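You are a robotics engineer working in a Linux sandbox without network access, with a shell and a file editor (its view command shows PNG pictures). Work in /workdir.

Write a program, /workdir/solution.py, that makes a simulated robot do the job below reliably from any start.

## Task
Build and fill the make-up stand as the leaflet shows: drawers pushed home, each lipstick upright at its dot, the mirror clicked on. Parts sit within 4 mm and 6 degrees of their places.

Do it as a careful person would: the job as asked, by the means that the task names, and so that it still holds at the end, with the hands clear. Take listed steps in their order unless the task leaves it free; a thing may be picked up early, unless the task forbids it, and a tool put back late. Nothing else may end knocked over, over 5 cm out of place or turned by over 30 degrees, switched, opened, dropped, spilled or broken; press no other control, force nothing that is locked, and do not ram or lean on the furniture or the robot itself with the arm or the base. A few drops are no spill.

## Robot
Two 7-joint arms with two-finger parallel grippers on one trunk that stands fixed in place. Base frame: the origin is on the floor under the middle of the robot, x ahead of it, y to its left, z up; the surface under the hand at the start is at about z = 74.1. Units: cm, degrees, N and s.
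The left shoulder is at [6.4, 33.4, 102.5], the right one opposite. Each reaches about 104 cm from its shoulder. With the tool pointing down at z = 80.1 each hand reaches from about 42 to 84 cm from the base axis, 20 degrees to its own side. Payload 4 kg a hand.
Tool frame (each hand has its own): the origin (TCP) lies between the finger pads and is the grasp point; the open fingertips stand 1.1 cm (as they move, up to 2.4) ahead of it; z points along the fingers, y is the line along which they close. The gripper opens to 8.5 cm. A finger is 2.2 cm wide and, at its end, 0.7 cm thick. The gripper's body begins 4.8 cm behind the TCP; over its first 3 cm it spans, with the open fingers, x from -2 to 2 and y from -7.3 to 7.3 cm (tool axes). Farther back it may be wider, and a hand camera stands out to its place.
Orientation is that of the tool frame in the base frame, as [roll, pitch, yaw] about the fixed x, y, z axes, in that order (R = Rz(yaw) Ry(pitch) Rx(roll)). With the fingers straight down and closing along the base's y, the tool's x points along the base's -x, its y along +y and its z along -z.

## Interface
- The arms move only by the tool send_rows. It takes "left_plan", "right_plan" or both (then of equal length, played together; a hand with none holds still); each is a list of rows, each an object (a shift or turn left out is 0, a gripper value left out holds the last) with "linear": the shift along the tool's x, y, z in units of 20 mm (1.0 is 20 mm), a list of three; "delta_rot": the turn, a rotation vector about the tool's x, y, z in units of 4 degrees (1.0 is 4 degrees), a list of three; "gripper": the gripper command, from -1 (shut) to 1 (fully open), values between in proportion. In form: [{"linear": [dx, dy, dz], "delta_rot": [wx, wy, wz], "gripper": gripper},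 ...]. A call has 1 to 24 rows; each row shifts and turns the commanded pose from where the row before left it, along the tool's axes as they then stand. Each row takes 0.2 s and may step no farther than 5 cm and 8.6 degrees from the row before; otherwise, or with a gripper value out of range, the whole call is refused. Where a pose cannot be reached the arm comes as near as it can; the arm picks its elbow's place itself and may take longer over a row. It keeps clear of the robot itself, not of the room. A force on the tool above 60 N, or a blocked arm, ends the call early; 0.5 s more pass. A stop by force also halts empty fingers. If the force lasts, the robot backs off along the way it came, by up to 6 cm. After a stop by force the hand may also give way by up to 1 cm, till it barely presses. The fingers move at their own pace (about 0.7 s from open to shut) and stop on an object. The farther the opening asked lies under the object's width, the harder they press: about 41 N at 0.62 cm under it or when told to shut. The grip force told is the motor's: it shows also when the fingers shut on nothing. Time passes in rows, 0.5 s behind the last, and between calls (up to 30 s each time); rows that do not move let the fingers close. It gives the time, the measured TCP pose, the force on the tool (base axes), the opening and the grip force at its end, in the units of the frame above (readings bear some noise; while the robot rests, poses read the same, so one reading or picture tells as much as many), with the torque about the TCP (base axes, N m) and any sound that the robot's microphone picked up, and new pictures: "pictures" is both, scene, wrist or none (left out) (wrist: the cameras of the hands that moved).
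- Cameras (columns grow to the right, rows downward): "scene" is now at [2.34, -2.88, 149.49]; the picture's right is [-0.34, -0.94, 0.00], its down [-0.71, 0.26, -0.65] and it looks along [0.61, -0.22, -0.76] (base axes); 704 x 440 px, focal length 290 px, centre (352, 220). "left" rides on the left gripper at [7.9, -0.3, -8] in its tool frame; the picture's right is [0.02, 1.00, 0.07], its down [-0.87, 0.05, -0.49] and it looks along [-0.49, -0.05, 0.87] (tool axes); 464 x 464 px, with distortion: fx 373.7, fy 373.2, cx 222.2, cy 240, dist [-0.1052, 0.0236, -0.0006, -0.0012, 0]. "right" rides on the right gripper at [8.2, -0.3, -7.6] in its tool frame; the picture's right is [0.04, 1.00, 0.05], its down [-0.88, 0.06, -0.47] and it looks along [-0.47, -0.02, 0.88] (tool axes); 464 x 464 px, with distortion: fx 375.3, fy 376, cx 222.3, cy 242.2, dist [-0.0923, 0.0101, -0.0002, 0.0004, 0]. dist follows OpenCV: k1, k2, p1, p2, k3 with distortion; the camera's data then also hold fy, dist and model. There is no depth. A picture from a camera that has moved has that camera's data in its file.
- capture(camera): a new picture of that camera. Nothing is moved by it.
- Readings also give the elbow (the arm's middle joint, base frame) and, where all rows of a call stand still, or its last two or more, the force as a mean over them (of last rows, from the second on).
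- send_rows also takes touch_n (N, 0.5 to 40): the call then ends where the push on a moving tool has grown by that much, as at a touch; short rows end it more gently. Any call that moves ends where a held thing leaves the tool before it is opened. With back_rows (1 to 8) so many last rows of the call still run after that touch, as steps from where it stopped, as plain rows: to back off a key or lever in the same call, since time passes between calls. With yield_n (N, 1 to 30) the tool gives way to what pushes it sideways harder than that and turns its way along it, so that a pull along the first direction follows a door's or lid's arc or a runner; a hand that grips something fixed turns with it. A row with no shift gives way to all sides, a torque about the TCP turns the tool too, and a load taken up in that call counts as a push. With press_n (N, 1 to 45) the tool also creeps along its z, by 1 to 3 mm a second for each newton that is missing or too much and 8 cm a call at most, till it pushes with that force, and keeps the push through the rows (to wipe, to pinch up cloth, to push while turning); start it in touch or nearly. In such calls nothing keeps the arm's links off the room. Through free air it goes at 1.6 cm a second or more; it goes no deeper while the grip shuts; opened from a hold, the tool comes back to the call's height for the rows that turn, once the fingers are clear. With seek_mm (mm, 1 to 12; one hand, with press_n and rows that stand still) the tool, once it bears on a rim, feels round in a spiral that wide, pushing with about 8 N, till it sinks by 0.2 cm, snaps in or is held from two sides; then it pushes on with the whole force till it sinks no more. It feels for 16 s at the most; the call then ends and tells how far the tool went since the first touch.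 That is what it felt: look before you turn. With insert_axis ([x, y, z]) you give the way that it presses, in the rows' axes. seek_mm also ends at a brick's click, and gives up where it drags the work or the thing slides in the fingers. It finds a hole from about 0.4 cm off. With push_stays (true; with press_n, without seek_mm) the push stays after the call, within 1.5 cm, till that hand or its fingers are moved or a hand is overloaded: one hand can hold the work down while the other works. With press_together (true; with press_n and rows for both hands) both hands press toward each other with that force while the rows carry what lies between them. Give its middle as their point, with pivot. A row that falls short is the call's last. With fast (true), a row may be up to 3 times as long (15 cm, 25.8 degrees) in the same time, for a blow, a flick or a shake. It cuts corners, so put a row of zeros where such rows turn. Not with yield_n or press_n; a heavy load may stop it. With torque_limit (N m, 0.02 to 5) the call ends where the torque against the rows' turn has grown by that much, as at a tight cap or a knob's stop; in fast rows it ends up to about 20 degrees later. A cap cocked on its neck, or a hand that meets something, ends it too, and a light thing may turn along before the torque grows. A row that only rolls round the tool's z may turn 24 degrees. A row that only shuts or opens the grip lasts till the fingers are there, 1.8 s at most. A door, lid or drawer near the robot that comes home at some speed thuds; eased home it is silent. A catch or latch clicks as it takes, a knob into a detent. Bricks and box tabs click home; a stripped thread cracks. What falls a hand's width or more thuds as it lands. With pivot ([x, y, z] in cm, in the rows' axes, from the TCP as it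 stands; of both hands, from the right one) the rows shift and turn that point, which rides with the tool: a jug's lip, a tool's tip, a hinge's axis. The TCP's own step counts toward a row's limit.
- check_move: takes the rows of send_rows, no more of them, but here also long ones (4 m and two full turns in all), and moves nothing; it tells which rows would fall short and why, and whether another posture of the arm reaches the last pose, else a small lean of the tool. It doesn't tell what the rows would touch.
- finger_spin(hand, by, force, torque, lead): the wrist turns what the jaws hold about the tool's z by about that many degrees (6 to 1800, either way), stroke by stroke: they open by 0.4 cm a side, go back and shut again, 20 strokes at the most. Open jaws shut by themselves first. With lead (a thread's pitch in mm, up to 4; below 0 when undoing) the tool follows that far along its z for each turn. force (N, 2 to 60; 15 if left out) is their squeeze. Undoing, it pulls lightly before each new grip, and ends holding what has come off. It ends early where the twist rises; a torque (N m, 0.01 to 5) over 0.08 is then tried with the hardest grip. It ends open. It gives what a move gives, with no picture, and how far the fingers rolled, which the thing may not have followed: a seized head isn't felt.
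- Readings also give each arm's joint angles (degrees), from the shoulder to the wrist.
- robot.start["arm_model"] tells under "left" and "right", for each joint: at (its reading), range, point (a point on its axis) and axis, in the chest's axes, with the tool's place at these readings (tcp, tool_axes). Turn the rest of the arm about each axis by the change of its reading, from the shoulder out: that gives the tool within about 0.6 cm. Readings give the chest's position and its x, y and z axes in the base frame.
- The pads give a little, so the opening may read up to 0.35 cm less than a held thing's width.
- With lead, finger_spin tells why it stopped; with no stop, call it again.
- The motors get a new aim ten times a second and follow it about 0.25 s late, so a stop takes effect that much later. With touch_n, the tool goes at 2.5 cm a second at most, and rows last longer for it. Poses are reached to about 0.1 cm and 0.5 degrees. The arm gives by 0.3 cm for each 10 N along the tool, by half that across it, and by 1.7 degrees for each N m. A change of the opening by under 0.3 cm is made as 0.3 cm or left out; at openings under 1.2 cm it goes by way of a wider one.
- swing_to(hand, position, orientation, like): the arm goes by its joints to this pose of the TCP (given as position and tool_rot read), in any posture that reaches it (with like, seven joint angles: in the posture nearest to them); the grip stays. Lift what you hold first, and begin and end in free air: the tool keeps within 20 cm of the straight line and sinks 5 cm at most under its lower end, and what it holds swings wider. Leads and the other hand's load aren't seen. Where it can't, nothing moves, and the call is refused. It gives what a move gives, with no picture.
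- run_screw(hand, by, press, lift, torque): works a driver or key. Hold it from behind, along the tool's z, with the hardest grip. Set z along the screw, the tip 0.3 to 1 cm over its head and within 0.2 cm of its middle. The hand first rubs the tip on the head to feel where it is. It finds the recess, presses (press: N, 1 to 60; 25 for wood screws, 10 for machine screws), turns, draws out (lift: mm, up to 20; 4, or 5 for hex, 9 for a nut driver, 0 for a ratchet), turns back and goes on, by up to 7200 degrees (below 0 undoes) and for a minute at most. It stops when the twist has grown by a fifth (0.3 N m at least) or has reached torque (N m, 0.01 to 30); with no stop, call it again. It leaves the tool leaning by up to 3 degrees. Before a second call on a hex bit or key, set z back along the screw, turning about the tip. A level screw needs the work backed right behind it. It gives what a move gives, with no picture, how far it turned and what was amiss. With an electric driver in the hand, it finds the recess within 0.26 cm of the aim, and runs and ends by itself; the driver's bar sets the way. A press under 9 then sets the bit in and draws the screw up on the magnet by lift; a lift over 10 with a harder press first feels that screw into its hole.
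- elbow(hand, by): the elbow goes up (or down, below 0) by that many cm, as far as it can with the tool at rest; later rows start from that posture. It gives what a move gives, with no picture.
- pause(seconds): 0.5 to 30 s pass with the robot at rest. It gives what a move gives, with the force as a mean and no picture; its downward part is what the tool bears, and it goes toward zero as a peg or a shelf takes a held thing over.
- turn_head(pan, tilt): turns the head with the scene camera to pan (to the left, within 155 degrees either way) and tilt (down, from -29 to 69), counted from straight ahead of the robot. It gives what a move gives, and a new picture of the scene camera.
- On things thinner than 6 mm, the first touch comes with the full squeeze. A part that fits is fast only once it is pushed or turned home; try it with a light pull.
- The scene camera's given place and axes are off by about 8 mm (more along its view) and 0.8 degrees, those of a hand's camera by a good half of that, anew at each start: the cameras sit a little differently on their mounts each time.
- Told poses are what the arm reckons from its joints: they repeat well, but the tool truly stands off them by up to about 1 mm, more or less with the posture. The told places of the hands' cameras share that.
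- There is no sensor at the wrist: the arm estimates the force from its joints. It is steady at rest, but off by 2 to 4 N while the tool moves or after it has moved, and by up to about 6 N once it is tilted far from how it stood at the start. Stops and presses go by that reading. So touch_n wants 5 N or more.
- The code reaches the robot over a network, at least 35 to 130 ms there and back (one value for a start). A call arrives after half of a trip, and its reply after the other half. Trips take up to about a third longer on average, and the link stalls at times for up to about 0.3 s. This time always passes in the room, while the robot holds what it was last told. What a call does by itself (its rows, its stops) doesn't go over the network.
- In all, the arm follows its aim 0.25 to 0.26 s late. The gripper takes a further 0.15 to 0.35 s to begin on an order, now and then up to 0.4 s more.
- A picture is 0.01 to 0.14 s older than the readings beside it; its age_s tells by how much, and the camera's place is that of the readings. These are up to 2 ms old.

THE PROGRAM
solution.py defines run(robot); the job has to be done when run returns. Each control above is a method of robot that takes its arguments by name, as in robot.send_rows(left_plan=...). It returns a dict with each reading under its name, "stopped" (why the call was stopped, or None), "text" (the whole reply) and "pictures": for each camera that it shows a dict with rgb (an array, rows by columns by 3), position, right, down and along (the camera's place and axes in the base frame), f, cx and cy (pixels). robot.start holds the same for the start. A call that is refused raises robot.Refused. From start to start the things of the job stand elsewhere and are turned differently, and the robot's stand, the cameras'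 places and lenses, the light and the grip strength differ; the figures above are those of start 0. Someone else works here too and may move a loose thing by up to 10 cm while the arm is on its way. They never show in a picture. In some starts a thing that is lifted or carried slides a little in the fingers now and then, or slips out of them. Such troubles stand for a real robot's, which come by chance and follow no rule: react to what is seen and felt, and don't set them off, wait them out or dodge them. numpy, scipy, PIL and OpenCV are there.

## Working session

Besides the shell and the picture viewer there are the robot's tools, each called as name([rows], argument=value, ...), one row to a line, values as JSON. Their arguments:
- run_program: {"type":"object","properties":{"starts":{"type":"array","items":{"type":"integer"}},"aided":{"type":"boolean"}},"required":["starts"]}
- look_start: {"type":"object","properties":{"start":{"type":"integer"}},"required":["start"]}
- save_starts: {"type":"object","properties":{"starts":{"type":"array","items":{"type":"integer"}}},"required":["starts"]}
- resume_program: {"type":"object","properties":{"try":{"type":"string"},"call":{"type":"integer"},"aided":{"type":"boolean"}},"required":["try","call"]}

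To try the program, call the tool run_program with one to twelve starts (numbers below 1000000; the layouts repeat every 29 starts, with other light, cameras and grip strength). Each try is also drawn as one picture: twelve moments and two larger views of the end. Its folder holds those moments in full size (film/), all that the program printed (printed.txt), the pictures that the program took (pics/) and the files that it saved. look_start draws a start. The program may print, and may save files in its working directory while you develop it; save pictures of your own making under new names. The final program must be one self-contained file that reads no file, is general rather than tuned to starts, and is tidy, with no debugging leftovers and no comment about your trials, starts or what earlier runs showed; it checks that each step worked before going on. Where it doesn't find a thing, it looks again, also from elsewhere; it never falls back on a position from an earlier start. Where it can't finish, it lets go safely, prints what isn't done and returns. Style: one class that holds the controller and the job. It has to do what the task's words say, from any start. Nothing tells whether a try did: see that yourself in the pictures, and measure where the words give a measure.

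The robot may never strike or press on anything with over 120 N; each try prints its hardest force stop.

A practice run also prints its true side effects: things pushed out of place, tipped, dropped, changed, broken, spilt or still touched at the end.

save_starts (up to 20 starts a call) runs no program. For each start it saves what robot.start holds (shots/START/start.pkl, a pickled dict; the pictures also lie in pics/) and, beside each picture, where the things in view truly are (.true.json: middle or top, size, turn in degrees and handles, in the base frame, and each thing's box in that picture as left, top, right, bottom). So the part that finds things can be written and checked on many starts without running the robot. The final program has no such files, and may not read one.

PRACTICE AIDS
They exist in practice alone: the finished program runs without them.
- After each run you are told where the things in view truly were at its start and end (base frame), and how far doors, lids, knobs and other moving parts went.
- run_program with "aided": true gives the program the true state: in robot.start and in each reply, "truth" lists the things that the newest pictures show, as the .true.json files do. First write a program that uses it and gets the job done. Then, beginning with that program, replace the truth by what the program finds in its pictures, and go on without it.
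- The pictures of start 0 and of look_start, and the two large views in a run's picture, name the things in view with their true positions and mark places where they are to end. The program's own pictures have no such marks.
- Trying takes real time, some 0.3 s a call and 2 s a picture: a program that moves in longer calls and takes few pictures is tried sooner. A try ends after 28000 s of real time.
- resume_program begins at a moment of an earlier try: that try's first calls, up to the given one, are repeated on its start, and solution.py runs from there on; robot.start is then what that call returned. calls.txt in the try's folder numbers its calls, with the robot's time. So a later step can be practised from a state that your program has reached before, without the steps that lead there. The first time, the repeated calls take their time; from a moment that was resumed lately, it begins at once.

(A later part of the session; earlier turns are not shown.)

```bash
cd /workdir && python - <<'E'
s=open('src/a_geo.py').read().split('\n')
# drop 197-215 and 135-141 (1-based)
del s[196:215]
del s[134:141]
open('src/a_geo.py','w').write('\n'.join(s))
E
grep -n "^def " src/a_geo.py | tail -12; cat src/f_move.py; for f in src/[b-m]*.py; do grep -o "def [a-z_]*" $f | sort | uniq -d; done
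```

```text
96:def shoulder(hand):
100:def arm_links(hand, tools, swivel=0.):
112:def posture(hand, tools, swivel=0.):
128:def tool_in_posture(hand, joints):
135:def arm_balls(hand, tools):
146:def ball_gap(first, second):
150:def drawn_in(hand, tool):
157:def ease(hand, tools):
166:def rows_through(poses, **more):
171:def straight(stops, step=4.5):
181:def swept(hand, start, end):
190:def route(hand, joints, way_out, way_in):


# ---------------------------------------------------------------- the controller and the job

ATTEMPTS = 4  # at each step
WIDE_OPEN = 8.5
STAND_OFF = 7.  # from how far back the hand closes in on a part
IN_STAND = np.array([.15, .15, .15, 2, 2, 2])  # how far a pose may be off: three shifts and three turns
ARM_ERROR = np.array([.06, .06, .06, .1, .1, .1])
HANDOVER = 22.  # what passing a part from hand to hand costs, against strained joints and tight gaps
DRAWN_OUT, ON_LEDGE, AT_MOUTH = 14.4, 13.2, 12.1  # how far from home a drawer is clear of the base, the deck and the uprights
RELEASES = (3., 5.)  # how far from home a drawer may be let go
FOUND = .43  # edge support times colour match from which a thing counts as seen
SURE = .5  # edge support from which a measurement counts
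GAZES = np.array([turn(Z, bearing) @ turn(X, -90 - dip) @ turn(Z, roll)  # ways for a camera to face
                  for bearing in range(0, 360, 20) for dip in (25, 40, 57, 75) for roll in range(0, 360, 30)])


class StandBuilder:
    def __init__(self, robot):
        self.robot, self.state = robot, robot.start
        self.troubles = RuntimeError, LookupError, ValueError, robot.Refused
        self.aims = {hand: self.tool(hand) for hand in SIDES}
        self.mounts = {hand: Record(pose=pose(), told=inverse(self.tool(hand)) @ told_camera(robot.start['pictures'][hand]))
                       for hand in SIDES}
        self.parks = {hand: shift(44, 44 * side, 108) @ FINGERS_DOWN for hand, side in SIDES.items()}
        self.kinds = all_kinds()
        self.scale, self.height = 1., 74.  # of the kit and of the table; both are measured in the survey
        self.things = []  # all that has been found
        self.stand = []  # the parts that sit in their places
        self.holders = np.zeros((0, 3))  # points on the dark rack, block and plate that the parts come in
        self.places = []
        self.pushes = []  # the poses of the shut fingers on a drawer's knob
        self.table = self.margins = None  # maps of the table top, and of how far each cell lies within its usable part
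        self.awkward = []  # hands, each with a pose that it could not get to
        self.lost = []  # things that have to be found again
        self.heard, self.dots_read = '', False
        self.base = self.way = self.plan = None

    # ------------------------------------------------------------ moving

    def tool(self, hand):
        axes = Rotation.from_euler('xyz', self.state[hand + '_tool_rot'], degrees=True).as_matrix()
        return pose(self.state[hand + '_position'], axes)

    def opening(self, hand):
        return self.state[hand + '_opening']

    def joints(self, hand):
        return np.array(self.state[hand + '_joint angles'])

    def held(self, hand):
        return [item for item in self.things if item.hand == hand]

    def where(self, item):
        return self.tool(item.hand) @ item.pose if item.hand else item.pose

    def play(self, paths, opening=None, **options):
        """Leads hands through lists of poses; tells whether they were stopped as the options ask."""
        count, plans = max(map(len, paths.values())), {}
        grip = {} if opening is None else {'gripper': float(np.clip(2 * opening / WIDE_OPEN - 1, -1, 1))}
        for hand, path in paths.items():
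            path = [self.aims[hand]] + path + path[-1:] * (count - len(path))
            plans[hand + '_plan'], self.aims[hand] = rows_through(path, **grip), path[-1]
        for first in range(0, count, 24):
            self.state = self.robot.send_rows(**{key: rows[first:first + 24] for key, rows in plans.items()}, **options)
            self.heard += str(self.state.get('heard', ''))
            if self.state['stopped'] or any(apart(path[:first + 24][-1], self.tool(hand))[0] > 4 for hand, path in paths.items()):
                break
        log_play(self, paths, opening, options)  #D
        for hand in paths:
            distance, angle = apart(self.aims[hand], self.tool(hand))
            if self.state['stopped'] or 'press_n' in options or distance > .6 or angle > 2.5:
                self.aims[hand] = self.tool(hand)
        if self.state['stopped'] and (not options or 'left the tool' in self.state['stopped']):
            raise RuntimeError(self.state['stopped'].split(';')[0])
        return bool(self.state['stopped'])

    def move(self, hand, *stops, step=2., **options):
        """Short straight moves that end at rest."""
        return self.play({hand: straight([self.aims[hand], *stops], step) + [stops[-1]]}, **options)

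    def set_opening(self, hand, opening):
        self.play({hand: [self.aims[hand]] * 2}, opening)

    def obstacles(self, without=()):
        """Points on all that stands on the table; a panel in the rack leans aside for a finger, so it counts as thinner."""
        clouds = [self.holders]
        for item in excluding(self.things, without):
            give = .25 * (item.name in ('upright', 'back panel')) * len(excluding([item], self.stand))
            clouds += [] if item.hand else [apply(item.pose, item.shape.skin - item.shape.normals * [give, give, 0])]
        return np.vstack(clouds)

    def hand_points(self, hand):
        """Points on a hand and on what it holds."""
        return np.vstack([apply(self.tool(hand), hand_shape(round(self.opening(hand), 1), True).skin)]
                         + [apply(self.where(item), item.shape.skin) for item in self.held(hand)])

    def clearance(self, body, frames, points, enough):
        """The least distance of a shape, at any of the poses, from the points and from the table."""
        centres = np.array([apply(frame, body.centre) for frame in frames])
        reach = body.radius + enough
        points = points[((points > centres.min(0) - reach) & (points < centres.max(0) + reach)).all(1)]
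        return min(min(gap_to(body, frame, points, enough), apply(frame, body.corners)[..., 2].min() - self.height)
                   for frame in frames)

    def room(self, hand, tool, points, enough=3.):
        """The clearance of a hand as it is now, with what it holds, at a tool pose."""
        load = [(hand_shape(round(self.opening(hand), 1)), tool)] + [(item.shape, tool @ item.pose) for item in self.held(hand)]
        return min(self.clearance(body, [frame], points, enough) for body, frame in load)

    def arm_gap(self, hand, tools):
        """How near an arm and its load come to the other arm and its load, at any of the tool poses."""
        def balls(side, poses):
            loads = [np.c_[apply(tool @ item.pose, spread_out(item.shape.corners.reshape(-1, 3), 10)), np.ones(10)]
                     for item in self.held(side) for tool in poses]
            return np.vstack([arm_balls(side, poses)] + loads)

        return ball_gap(balls(hand, tools), balls(OTHER[hand], [self.tool(OTHER[hand])]))

    def strain(self, hand, tools, spare=2.):
        """A cost for each tool pose: for joints near their limits and for spinning the wrist; infinite out of reach."""
        margin = ease(hand, tools)
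        spin = abs(posture(hand, tools)[:, 6] - self.joints(hand)[6])
        wrists = tools[:, :3, 3] - WRIST_TO_TCP * tools[:, :3, 2]
        costs = .02 * np.maximum(28 - margin, 0) ** 2 + .02 * spin
        costs += sum(40 * np.exp(-norm((tools - tool) * [2, 2, 2, .1], axis=(1, 2)) ** 2) for side, tool in self.awkward if side == hand)
        return np.where((margin > spare) & (wrists[:, 0] > 18), costs, np.inf)

    def plan_travel(self, hand, goal):
        """The lowest way to a pose that keeps clear of everything on the table."""
        start, points = self.aims[hand], self.obstacles()
        if self.held(OTHER[hand]):
            points = np.vstack([points, self.hand_points(OTHER[hand])])
        ends = [(end[:3, 3], self.room(hand, end, points)) for end in (start, goal)]
        best = np.inf, None
        for back, rise, lean in itertools.product((0, 9), (0, 3, 6, 10, 15, 21, 28), (0, 25)):
            first, last = (drawn_in(hand, end @ shift(z=-back)) if back else end for end in (start, goal))
            level = max(first[2, 3], last[2, 3]) + rise
            stops = [shift(z=min(level, max(end[2, 3], self.height + 38)) - end[2, 3]) @ end for end in (first, last)]
            stops = [drawn_in(hand, pose(stop[:3, 3], (turn(Y, -lean) @ stop)[:3, :3])) for stop in stops]
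            path = route(hand, self.joints(hand), [start, first, stops[0]], [stops[1], last, goal])
            squeeze = max(min([2.5] + [free - .4 + .1 * norm(tool[:3, 3] - end) for end, free in ends])
                          - self.room(hand, tool, points)
                          for one, two in zip([start] + path, path) for tool in (nudged(one, difference(one, two) / 2), two))
            fault = 20 * max(squeeze, 0) + max(-ease(hand, path).min(), 0)
            if self.held(OTHER[hand]):
                fault += max(min(self.arm_gap(hand, [start, goal]), 0) - self.arm_gap(hand, path), 0)
            if fault < best[0]:
                best = fault, path
            if best[0] <= 2 + back:
                break
        log('travel fault', hand, best[0], 'ease', ease(hand, best[1]).min(), posture(hand, best[1])[ease(hand, best[1]).argmin()].round(), ease(hand, best[1]).argmin(), len(best[1]), start, goal) if best[0] else None  #D
        if best[0] > 30 or ends[1][1] < .1:
            raise RuntimeError('there is no free way for the arm')
        return best[1]

    def can_follow(self, hand, path):
        """Whether an arm is bent the usual way and can follow a path from there."""
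        joints = self.joints(hand)
        rows = rows_through([self.aims[hand]] + path[::-1 - len(path) // 24][::-1])
        return joints[1] > -15 and joints[5] > 0 and 'fall short' not in self.robot.check_move(**{hand + '_plan': rows})['text']

    def travel(self, hand, goal, later=()):
        """Moves through free air; the other arm makes way for this and for the poses that come later."""
        self.awkward.append((hand, goal))  # until the hand is there
        path = self.plan_travel(hand, goal)
        if not self.held(OTHER[hand]) and self.arm_gap(hand, path + list(later)) < 5:
            self.park(OTHER[hand])
        if not self.can_follow(hand, path):
            log('TANGLED', hand, np.array(self.state[hand + '_joint angles']), goal)  #D
            for side in (hand,) if self.held(OTHER[hand]) else (OTHER[hand], hand):
                self.park(side)
            path = self.plan_travel(hand, goal)
            if not self.can_follow(hand, path):
                raise RuntimeError(f'the {hand} arm cannot get there')
        self.play({hand: path})
        distance, angle = apart(self.tool(hand), goal)
        if distance > .8 or angle > 2.5:
            raise RuntimeError(f'the {hand} arm did not arrive')
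        self.awkward.pop()
        if distance > .25:
            self.aims[hand] = self.tool(hand)
        if abs(posture(hand, [goal])[0] - self.joints(hand))[3:].max() > 30:
            log('ELBOW', hand, self.joints(hand).round(), posture(hand, [goal])[0].round())  #D
            self.state = self.robot.elbow(hand=hand, by=20)

    def park(self, hand):
        """Takes an arm out of the way and into its usual posture; a twisted wrist is only set right high above the table."""
        goal = self.parks[hand]
        usual = posture(hand, [goal])[0]
        if apart(self.tool(hand), goal)[0] > 2:
            path = self.plan_travel(hand, goal)
            if not self.can_follow(hand, path):
                log('RAISE', hand, self.joints(hand).round(), self.aims[hand])  #D
                path = self.plan_travel(hand, tool_in_posture(hand, np.r_[usual[:4], posture(hand, [self.aims[hand]])[0, 4:]]))
            self.play({hand: path})
            if apart(self.tool(hand), path[-1])[0] > 8:
                raise RuntimeError(f'the {hand} arm did not get out of the way')
        for _ in range(15):
            if abs(usual - self.joints(hand)).max() > 60 or apart(self.tool(hand), goal)[0] > 8:
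                log('SWING', hand, self.joints(hand).round())  #D
                with contextlib.suppress(self.robot.Refused):
                    self.state = self.robot.swing_to(hand=hand, position=goal[:3, 3].tolist(), orientation=[180, 0, 0],
                                                     like=usual.tolist())
                    self.aims[hand] = self.tool(hand)
```

```bash
cd /workdir && cat src/g_see.py src/h_hold.py src/i_plan.py
```

```text
    # ------------------------------------------------------------ looking

    def picture(self, hand):
        shot, mount = self.robot.capture(camera=hand)['pictures'][hand], self.mounts[hand]
        tools = {hand: told_camera(shot) @ inverse(mount.told), OTHER[hand]: self.tool(OTHER[hand])}
        return make_view(hand, shot, mount, tools, [thing('hand', hand_shape(self.opening(side)), pose(), side) for side in tools])

    def viewpoint(self, hand, points, distance, dislike):
        """The best tool pose from which to see the points, and its cost; dislike rates the lines of sight."""
        target, camera = points.mean(0), self.mounts[hand].told @ self.mounts[hand].pose
        obstacles, other = self.obstacles(), OTHER[hand]
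        blockers = [(item.shape, self.where(item), -.1) for item in self.things]
        blockers.append((hand_shape(round(self.opening(other), 1)), self.tool(other), .3))
        tools = np.vstack([pose(target) @ GAZES @ shift(z=-distance - more) @ turn(X, -7) @ inverse(camera) for more in (0, 7, 16)])
        towards = apply(inverse(self.aims[hand] @ camera @ turn(X, 7)), target)
        if angle_between(towards, Z) < 14 and norm(towards) > distance - 5:
            tools = np.vstack([tools, self.aims[hand][None]])
        eyes = (tools @ camera)[:, :3, 3]
        costs = self.strain(hand, tools, 10) + dislike(unit(target - eyes)) + .5 * abs(norm(target - eyes, axis=1) - distance)
        costs += 4 * (norm(tools[:, :3, 3] - self.aims[hand][:3, 3], axis=1) > .1)
        best = np.inf, None
        for index in np.argsort(costs):
            if costs[index] >= best[0]:
                break
            if self.arm_gap(hand, [tools[index]]) > 6:
                cost = costs[index] + 25 * (1 - unhidden(eyes[index], points, blockers).mean())
                if cost < best[0] and self.clearance(hand_shape(WIDE_OPEN), [tools[index]], obstacles, 4) > 3.9:
                    best = cost, tools[index]
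        return best

    def look_at(self, points, distance, dislike, hands=SIDES):
        """A picture of the points by the free hand that sees them best, as a list of one view or none."""
        for _ in range(4):
            options = [(*self.viewpoint(hand, points, distance, dislike), hand) for hand in hands if not self.held(hand)]
            cost, tool, hand = min(options, key=lambda option: option[0])
            log('look_at', hand, cost)  #D
            if tool is None:
                break
            with contextlib.suppress(RuntimeError):
                if sum(apart(tool, self.aims[hand])) > .1:
                    self.travel(hand, tool)
                if self.opening(hand) < 8:
                    self.set_opening(hand, WIDE_OPEN)
                return [self.picture(hand)]
        return []

    def look_round(self, place, distance, count, hands=SIDES):
        """Pictures of a place from several sides."""
        views = []

        def dislike(rays):
            return 20 * abs(rays[:, 2] + .85) + sum(30 * np.maximum(rays @ view.told[:3, 2] - .5, 0) for view in views)

        for _ in range(count):
            views += self.look_at(np.array([place]), distance, dislike, hands)
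        return views

    def sweep(self, skew=0):
        """Pictures of the whole table from above, by both hands at once."""
        columns = [((8, 0), (-52, -4)), ((28, 10), (-34, -3)), ((44, 20), (-12, 0))]
        views = []
        for x, lean, row in ((66, 36, columns), (51, 17, columns[::-1])):
            for column in row:
                goals = {hand: shift(x, y, self.height + 38) @ turn(X, roll) @ turn(Z, -skew * SIDES[hand])
                         @ turn(Y, -lean) @ FINGERS_DOWN for hand, (y, roll) in zip(SIDES, column)}
                views += self.look_from(goals, WIDE_OPEN)
        return views

    def look_from(self, goals, opening):
        """Takes the free hands, high above the table, to their goals, and a picture with each."""
        paths, goals = {}, {hand: goal for hand, goal in goals.items() if not self.held(hand)}
        for hand, goal in goals.items():
            above = drawn_in(hand, shift(z=goal[2, 3] - self.aims[hand][2, 3]) @ self.aims[hand])
            paths[hand] = route(hand, self.joints(hand), [self.aims[hand], above], [goal])
        self.play(paths, opening)
        return [self.picture(hand) for hand in goals]

    # ------------------------------------------------------------ finding

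    def resize(self, factor):
        self.scale *= factor
        for name, kind in self.kinds.items():
            rescale(kind.shape, 1 if name == 'leaflet' else factor)

    def spread(self, item, spread):
        """The spread of a thing's pose, without the turn that a round thing doesn't show."""
        return np.array(spread, float) * [1, 1, 1, 1, 1, self.kinds[item.name].symmetry != ROUND]

    def overlaps(self, item, others):
        points = apply(item.pose, item.shape.skin - .15 * item.shape.normals)
        return any((distance_to(other.shape, apply(inverse(self.where(other)), points)) < -.1).mean() > .08 for other in others
                   if norm(self.where(other)[:3, 3] - item.pose[:3, 3]) < item.shape.radius + other.shape.radius)

    def likeliest(self, name, views, others, stances, near=None, height_doubt=.15, tilt_doubt=.5):
        """The best match in the views for a kind of thing that is none of the others, with its score."""
        kind, area = self.kinds[name], self.table
        if near is not None:
            area = area * (norm(GRID_ORIGIN + CELL * np.stack(np.indices(GRID_CELLS), -1) - near[:2], axis=2) < 18)
        layer = layer_maker(views, others, self.height, self.table)

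        def offers(stance, sunk):
            period = 360 / kind.symmetry if stance[2, 2] > .99 else 360
            for score, frame in proposals(marks_of(kind.shape, stance, sunk), period, layer, area if area.any() else self.table):
                item = thing(name, kind.shape, shift(z=self.height) @ frame @ stance)
                item.sunk = sunk
                yield score, item

        best = -1., None
        ranked = heapq.merge(*itertools.starmap(offers, stances), key=lambda offer: -offer[0])
        for rank, (_, item) in enumerate(itertools.islice(ranked, 20)):
            upward = abs(item.pose[2, :3])
            shifts = (.25 + .05 * (kind.shape.high - kind.shape.low)) * (1 - upward) + height_doubt * upward
            spread = self.spread(item, np.r_[shifts, tilt_doubt * (1 - upward) + 3 * upward])
            if tilt_doubt > 2:
                fit(item, views, spread, others)
            elif kind.shape.radius < 5.5:
                adjust(sightings(views, [item], others), [(item, spread * [1, 1, 1, 1, 1, 4], item.pose)], (3, 2))
            result = fit(item, views, spread, others, wide=kind.shape.radius >= 5.5)
            score = result.support * result.amount / (result.amount + 8) * colour_match(item, views, others)
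            if score > best[0] and not self.overlaps(item, others):
                best = score, item
            if best[0] > FOUND + .1 and rank >= (6 if kind.symmetry == 1 else 1):
                break
        log('likeliest', name, best[0], rank, best[1] and best[1].pose[:3, 3])  #D
        return best

    def find(self, name, views, near=None, stances=None, enough=FOUND, **options):
        """Finds a thing that isn't known yet. Where the views don't show it, more are taken and added to them."""
        kind = self.kinds[name]
        for attempt in range(6):
            score, item = self.likeliest(name, views, self.things, stances or [(kind.stance, kind.sunk)],
                                         near if attempt < 3 else None, **options)
            if score > enough - .01 * attempt:
                self.things.append(item)
                return item
            place = near if near is not None and attempt == 0 else item and apply(item.pose, item.shape.centre)
            if attempt in (2, 4) or place is None:
                for hand in SIDES:
                    self.park(hand)
                views += self.sweep(30 * (3 - attempt))
            else:
                views += self.look_round(place, 22 + kind.shape.radius, 2)
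        raise LookupError(f'the {name} is nowhere to be seen')

    def calibrate_on_fingers(self, hand, views):
        """Finds how a camera sits on its hand from where it shows the fingers."""
        mount, trials = self.mounts[hand], []
        for offset in (-.7, 0, .7):
            mount.pose = shift(y=offset)
            search(finger_sightings(views), mount, [.4, .3, .5, .1, .1, .4],
                   lambda seen: -leverage(seen, camera_of(seen.view, seen.subject)))
            fingers = finger_sightings(views)
            adjust(fingers, [(mount, np.full(6, .5), pose())])
            trials.append((support(fingers)[0], mount.pose))
        mount.pose = max(trials, key=lambda trial: trial[0])[1]

    def calibrate(self, views, parts):
        """Fits the cameras' mounts, the kit's scale and the table's height to parts that stand on the table."""
        def scale_and_height(seen):
            outward = ((seen.world - seen.subject.pose[:3, 3]) * seen.gain).sum(1)
            return np.c_[.03 * outward, seen.gain[:, 2]] * (seen.subject.hand is None)

        for tolerance in (5, 4, 3, 2, 1.5, 1, .8, .8):
            for part in parts:
                part.pose = levelled(part.pose, self.height)
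            free = [(mount, np.full(6, .5), pose()) for mount in self.mounts.values()]
            free += [(view.error, .6 * ARM_ERROR, pose()) for view in views]
            free += [(part, np.array([1, 1, 0, 0, 0, 5.]), part.pose) for part in parts]
            step, _ = adjust(sightings(views, parts, self.things) + finger_sightings(views[:6]), free, (tolerance,),
                             scale_and_height, 2)
            self.resize(1 + .03 * step[-2])
            self.height += step[-1]
        log('calibrated', self.scale * 26.4, self.height, *[difference(pose(), m.pose) for m in self.mounts.values()], support(sightings(views, parts, self.things))[0], support(finger_sightings(views[:6]))[0])  #D

    def survey(self):
        """Calibrates the hand cameras and finds all parts and what stands in their way."""
        views = self.look_from({hand: shift(58, y, self.height + 38) @ turn(Y, -30) @ FINGERS_DOWN
                                for hand, y in zip(SIDES, (16, -30))}, 2.5) + self.sweep()
        for hand, mount in self.mounts.items():
            own = [view for view in views if view.name == hand]
            self.calibrate_on_fingers(hand, own[:2])
            mount.table = table_colour(own, self.height)
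        self.resize(.96 / self.scale)
        self.things = []
        self.table = table_area(views, self.height)
        large = ('base', 'deck', 'drawer', 'drawer')
        self.height = np.median([self.find(name, views, enough=.3, height_doubt=.8).pose[2, 3] for name in large])
        self.calibrate(views, self.things)
        self.things = []
        self.base, *_ = parts = [self.find(name, views) for name in large]
        self.find('leaflet', views)
        for hand, side in SIDES.items():
            self.parks[hand][1, 3] = side * max(44, side * self.base.pose[1, 3] + 42)
        for hand in SIDES:
            self.park(OTHER[hand])
            views += self.look_round(self.base.pose[:3, 3], 34, 3, [hand])
        self.calibrate(views, parts)
        rack = self.find('upright', views).pose[:3, 3] + 4 * Z
        for name in ('back panel', 'upright', 'upright'):
            self.find(name, views, rack)
        for shade in SHADES:
            self.find(shade + ' lipstick', views)
        brushes = [self.find(name, views) for name in CUPS for _ in CUPS[name]]
        self.find('post', views, np.mean([part.pose[:3, 3] for part in brushes], axis=0) + 5 * Z)
        self.find('mirror', views)
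        layer = layer_maker(views, self.things, self.height, self.table)
        dark = cv2.morphologyEx(np.uint8(np.maximum(layer('dark', .4), layer('dark', 2.6)) > .55), cv2.MORPH_OPEN, np.ones((4, 4)))
        cells = GRID_ORIGIN + 2 * CELL * np.argwhere(dark[::2, ::2])
        cells = cells[KDTree([item.pose[:2, 3] for item in self.things if self.kinds[item.name].stance[2, 3]]).query(cells)[0] < 6]
        self.holders = np.vstack([np.c_[cells, np.full(len(cells), self.height + z)] for z in (.9, 2.6)])
        points = self.obstacles()
        feet = np.int32(cells_of(points[points[:, 2] < self.height + 2])).T[:, ::-1].copy()
        outside = CELL * cv2.distanceTransform(cv2.fillConvexPoly(0 * dark + 1, cv2.convexHull(feet), 0), cv2.DIST_L2, 3)
        bare = cv2.morphologyEx(np.uint8(layer('table', 0) > .42), cv2.MORPH_CLOSE, np.ones((3, 3)))
        self.margins = CELL * cv2.distanceTransform((outside < 1.5) | bare & (outside < 11), cv2.DIST_L2, 3)
        self.table = (outside < 3) | self.table & (outside < 25)
        log_survey(self, views)  #D

    # ------------------------------------------------------------ measuring

    def measure(self, views, items, spreads, riders=()):
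        """Fits things to close views, as the first view's arm reckons, and returns the support of each.
        The riders are fixed to the last thing, and help to place it if it is the base."""
        carrier = items[-1]
        seats = [inverse(carrier.pose) @ rider.pose for rider in riders]

        def edges_of(item):
            for rider, seat in zip(riders, seats):
                rider.pose = carrier.pose @ seat
            helpers = sightings(views, riders if item is self.base else (), self.things)
            return sightings(views, [item], self.things) + [riding(seen, item) for seen in helpers]

        free = [(item, self.spread(item, spread), item.pose) for item, spread in zip(items, spreads)]
        for item, spread, _ in free:
            search(edges_of(item), item, spread, lambda seen: leverage(seen, placed(seen.subject, seen.view)))
        errors = [(view.error, ARM_ERROR, pose()) for view in views[1:]]
        for tolerances in ((3, 2, 1.5), (1.2, 1, .8, .8)):
            adjust(sum(map(edges_of, items), []), free + errors, tolerances)
        shares = [support(edges_of(item))[0] for item in items]
        log('measure', *[w for (i, _, p), s in zip(free, shares) for w in (i.name, s, difference(p, i.pose))], *[difference(pose(), v.error.pose) for v in views[1:]])  #D
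        log_fit(self, items[0].name.split()[0], views, items)  #D
        return shares

    def best_guess(self, views, item, guesses, spread):
        """Puts a thing at the guess that the views bear out best; the first has the benefit of the doubt."""
        trials, others = [], excluding(self.things, [item])
        for guess in guesses:
            item.pose = guess
            if not trials or not self.overlaps(item, others):
                result = fit(item, views, self.spread(item, spread), others)
                trials.append((result.support * result.amount / (result.amount + 8) + .04 * (not trials), item.pose))
        item.pose = max(trials, key=lambda trial: trial[0])[1]

    def landmark(self):
        """The part by which the whole stand is placed: the deck once it is on, else the base."""
        return [part for part in self.stand if part.name in ('base', 'deck')][-1]

    def measure_at_stand(self, views, items, spreads, doubt=1):
        """Measures things together with the stand, and returns the support of each."""
        landmark, before = self.landmark(), [part.pose for part in self.stand + items]
        riders, spread = excluding(self.stand, items + [landmark]), [.2 * doubt, .2 * doubt, .05, .1, .1, .8 * doubt]
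        *shares, share = self.measure(views, items + [landmark], spreads + [spread], riders)
        if share < SURE - .05:
            for part, frame in zip(self.stand + items, before):
                part.pose = frame
            raise RuntimeError('the stand is not where it was')
        return shares

    def shift_stand(self, change):
        for part in self.stand:
            part.pose = change @ part.pose

    def both_views(self, hand, part, up_to=(99, 99, 99)):
        """A picture of a part, up to these limits, by the hand that works on it, and one from the side by the other hand."""
        tool = self.tool(hand)
        points = apply(self.where(part), spread_out(part.shape.skin[(part.shape.skin < up_to).all(1)], 60))
        own_ray = unit(points.mean(0) - (tool @ self.mounts[hand].told)[:3, 3])
        across = (self.where(part) if part.name == 'drawer' else tool)[:3, 1]

        def dislike(rays):
            return 14 * (1 - abs(rays @ across)) + 20 * (rays @ own_ray) ** 2

        views = [self.picture(hand)] + self.look_at(points, 20 + part.shape.radius, dislike, [OTHER[hand]])
        if not self.held(hand) and support(sightings(views, [part], self.things))[1] < 4 * part.shape.radius:
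            log('SECOND LOOK', support(sightings(views, [part], self.things))[1])  #D
            views += self.look_at(points, 20 + part.shape.radius, lambda rays: 0, [hand])
        return views

    # ------------------------------------------------------------ planning grips

    def size_grips(self):
        """Gives each grip its tool pose in the part's frame, and keeps those in which only the pads touch the part."""
        for kind in self.kinds.values():
            sized = []
            for grip in kind.grips:
                width = grip.width * self.scale
                frame = pose(grip.point * self.scale) @ grip.axes @ shift(z=grip.reach - fingertip(width))
                points = apply(inverse(frame), kind.shape.skin)
                beyond = (abs(points[:, 1]) > width / 2 + .06) | (points[:, 2] < -4.2)
                if gap_to(hand_shape(round(width, 1)), pose(), points[beyond], 1) > .25:
                    sized.append(Record(**{**vars(grip), 'width': width, 'frame': frame}))
            kind.grips = sized
        for grip in PUSHES:
            frame = pose(grip.point * self.scale) @ grip.axes @ shift(z=1 - fingertip(0))
            for _ in range(6):
                frame = shift(y=gap_to(hand_shape(0.), frame, self.kinds['drawer'].shape.skin, 9)) @ frame
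            self.pushes.append(Record(frame=frame, cost=grip.cost + .002 * grip.lean ** 2))

    def hold_costs(self, hand, tools):
        tilts = np.degrees(np.arccos(np.clip(-tools[:, 2, 2], -1, 1)))
        near = (tilts < 72) & (norm(tools[:, :3, 3] - WRIST_TO_TCP * tools[:, :3, 2] - shoulder(hand), axis=1) < UPPER_ARM + FOREARM)
        costs = np.full(len(tools), np.inf)
        if near.any():
            costs[near] = self.strain(hand, tools[near]) + .002 * tilts[near] ** 2
        return costs

    def holds(self, part, hand, places, grip):
        """The ways for a hand to reach a part with one grip at any of the places, the cheapest first."""
        turns = self.kinds[part.name].turns
        poses = (np.array(places)[:, None] @ turns).reshape(-1, 4, 4)
        costs = self.hold_costs(hand, poses @ grip.frame) + grip.cost / 2
        return [Record(hand=hand, grip=grip, pose=poses[i], place=i // len(turns), turned=turns[i % len(turns)], cost=costs[i])
                for i in np.argsort(costs) if costs[i] < np.inf]

    def fit_hand(self, part, frame, grip, points, rises=(0, 2.5, 5)):
        """What it costs to have the hand on a part at a pose, and the opening to come and go with."""
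        tool = frame @ grip.frame
        shut = self.clearance(hand_shape(round(grip.width, 1)), [shift(z=rise) @ tool for rise in rises], points, 1.5)
        best = -1., None
        for play in (1.2, .7, .35, .17) if shut > .08 else ():
            opening = round(min(grip.width + 2 * play, WIDE_OPEN), 1)
            body, way_in = hand_shape(opening), [tool @ shift(z=-back) for back in (0, 1.5, 3.5, STAND_OFF)]
            around = self.clearance(body, way_in, points, 1.5)
            own = self.clearance(body, way_in, apply(frame, part.shape.skin), play)
            best = max(best, (min(around, shut, 1.3 * own), opening))
            if around > play:
                break
        return (2.5 / best[0] - 1.6 if best[0] > .08 else np.inf), best[1]

    def best_hold(self, part, holds, points, limit=np.inf, extra=lambda hold: 0.):
        """The cheapest of the holds for which there is room, if it costs less than the limit."""
        best = None
        for hold in holds:
            if hold.cost >= limit:
                break
            hold.cost += extra(hold)
            if hold.cost < limit:
                squeeze, hold.opening = self.fit_hand(part, hold.pose, hold.grip, points)
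                hold.cost += squeeze
            if hold.cost < limit:
                best, limit = hold, hold.cost
        return best

    def plan_carry(self, part, places, extra=lambda hold: 0., limit=np.inf):
        """The best way for one hand to take a part to one of the places, or None; extra adds to the cost of the last hold."""
        points, best = self.obstacles([part]), None
        pairs = [(self.holds(part, hand, [part.pose], grip), self.holds(part, hand, places, grip))
                 for hand in SIDES for grip in self.kinds[part.name].grips]
        for takes, puts in sorted(filter(all, pairs), key=lambda pair: pair[0][0].cost + pair[1][0].cost):
            take = self.best_hold(part, takes, points, limit - puts[0].cost)
            put = take and self.best_hold(part, puts, points, limit - take.cost, extra)
            if put:
                limit = take.cost + put.cost
                best = Record(part=part, take=take, put=put, meeting=None, cost=limit, failures=0)
        log_plan(best, part)  #D
        return best

    def plan_handover(self, part, places, extra=lambda hold: 0., limit=np.inf):
        """The best way to take a part with one hand and put it in one of the places with the other, or None."""
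        kind, points, best = self.kinds[part.name], self.obstacles([part]), None
        takes, puts = ([hold for hand in SIDES for grip in kind.grips
                        for hold in [self.best_hold(part, self.holds(part, hand, poses, grip), points, limit - HANDOVER, more)]
                        if hold] for poses, more in (([part.pose], lambda hold: 0.), (places, extra)))
        pairs = [(take, put) for take in takes for put in puts if take.hand != put.hand]
        for take, put in sorted(pairs, key=lambda pair: pair[0].cost + pair[1].cost):
            cost = take.cost + put.cost + HANDOVER
            for turned in kind.turns[::max(kind.symmetry // 4, 1)] if cost + 6 < limit else ():
                meeting = self.plan_meeting(part, take, put, turned, points)
                if meeting and cost + meeting.cost < limit:
                    limit = cost + meeting.cost
                    best = Record(part=part, take=take, put=put, meeting=meeting, cost=limit, failures=0)
        log_plan(best, part)  #D
        return best

    def plan_meeting(self, part, take, put, turned, points):
        """Where in the air two hands can both hold a part, as the hold of the second; None if they are in each other's way."""
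        frames = {take.hand: take.grip.frame, put.hand: turned @ put.grip.frame}
        left, right = (apply(frames[hand], [(0, 0, 1), (0, 0, -6), (0, 0, -16)]) for hand in SIDES)
        if (norm(left - right, axis=1) < [2.4, 5.5, 11.5]).any():
            return None
        giver = np.vstack([apply(frames[take.hand], hand_shape(round(take.grip.width + play, 1), True).skin) for play in (0, 1.2)])
        opening = round(min(put.grip.width + 1.4, WIDE_OPEN), 1)
        gap = min(gap_to(hand_shape(opening), frames[put.hand] @ shift(z=-back), giver, 2.5) for back in (0, 3, STAND_OFF))
        if gap < .8:
            return None
        level = aligning(left[2] - right[2], Y)
        ahead = apply(level, (left + right)[0] - (left + right)[2])
        level = turn(Y, heading([-ahead[2], ahead[0]])) @ level @ pose(-(left + right)[0] / 2)
        choices = np.array(list(itertools.product((56, 48, 64), (0, -14, 14), (20, 28, 36), (0, -25, 25), (0, -25, -50), (0, -30, 30))))
        poses = np.array([shift(x, y, self.height + z) @ turn(Z, yaw) @ turn(Y, pitch) @ turn(X, roll)
                          for x, y, z, roll, pitch, yaw in choices]) @ level
        costs = sum(self.strain(hand, poses @ frames[hand], 12) for hand in SIDES) + abs(choices - choices[0]) @ [0, .1, .3, .03, .03, .03]
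        for index in np.argsort(costs)[:np.isfinite(costs).sum()]:
            bodies = [(part.shape, poses[index])] + [(hand_shape(WIDE_OPEN), poses[index] @ frames[hand]) for hand in SIDES]
            if all(self.clearance(body, [frame], points, 4) > 3.9 for body, frame in bodies):
                return Record(hand=put.hand, grip=put.grip, offered=poses[index], turned=turned, opening=opening,
                              cost=costs[index] / 2 + 8 / gap - 3.2)
        return None
```

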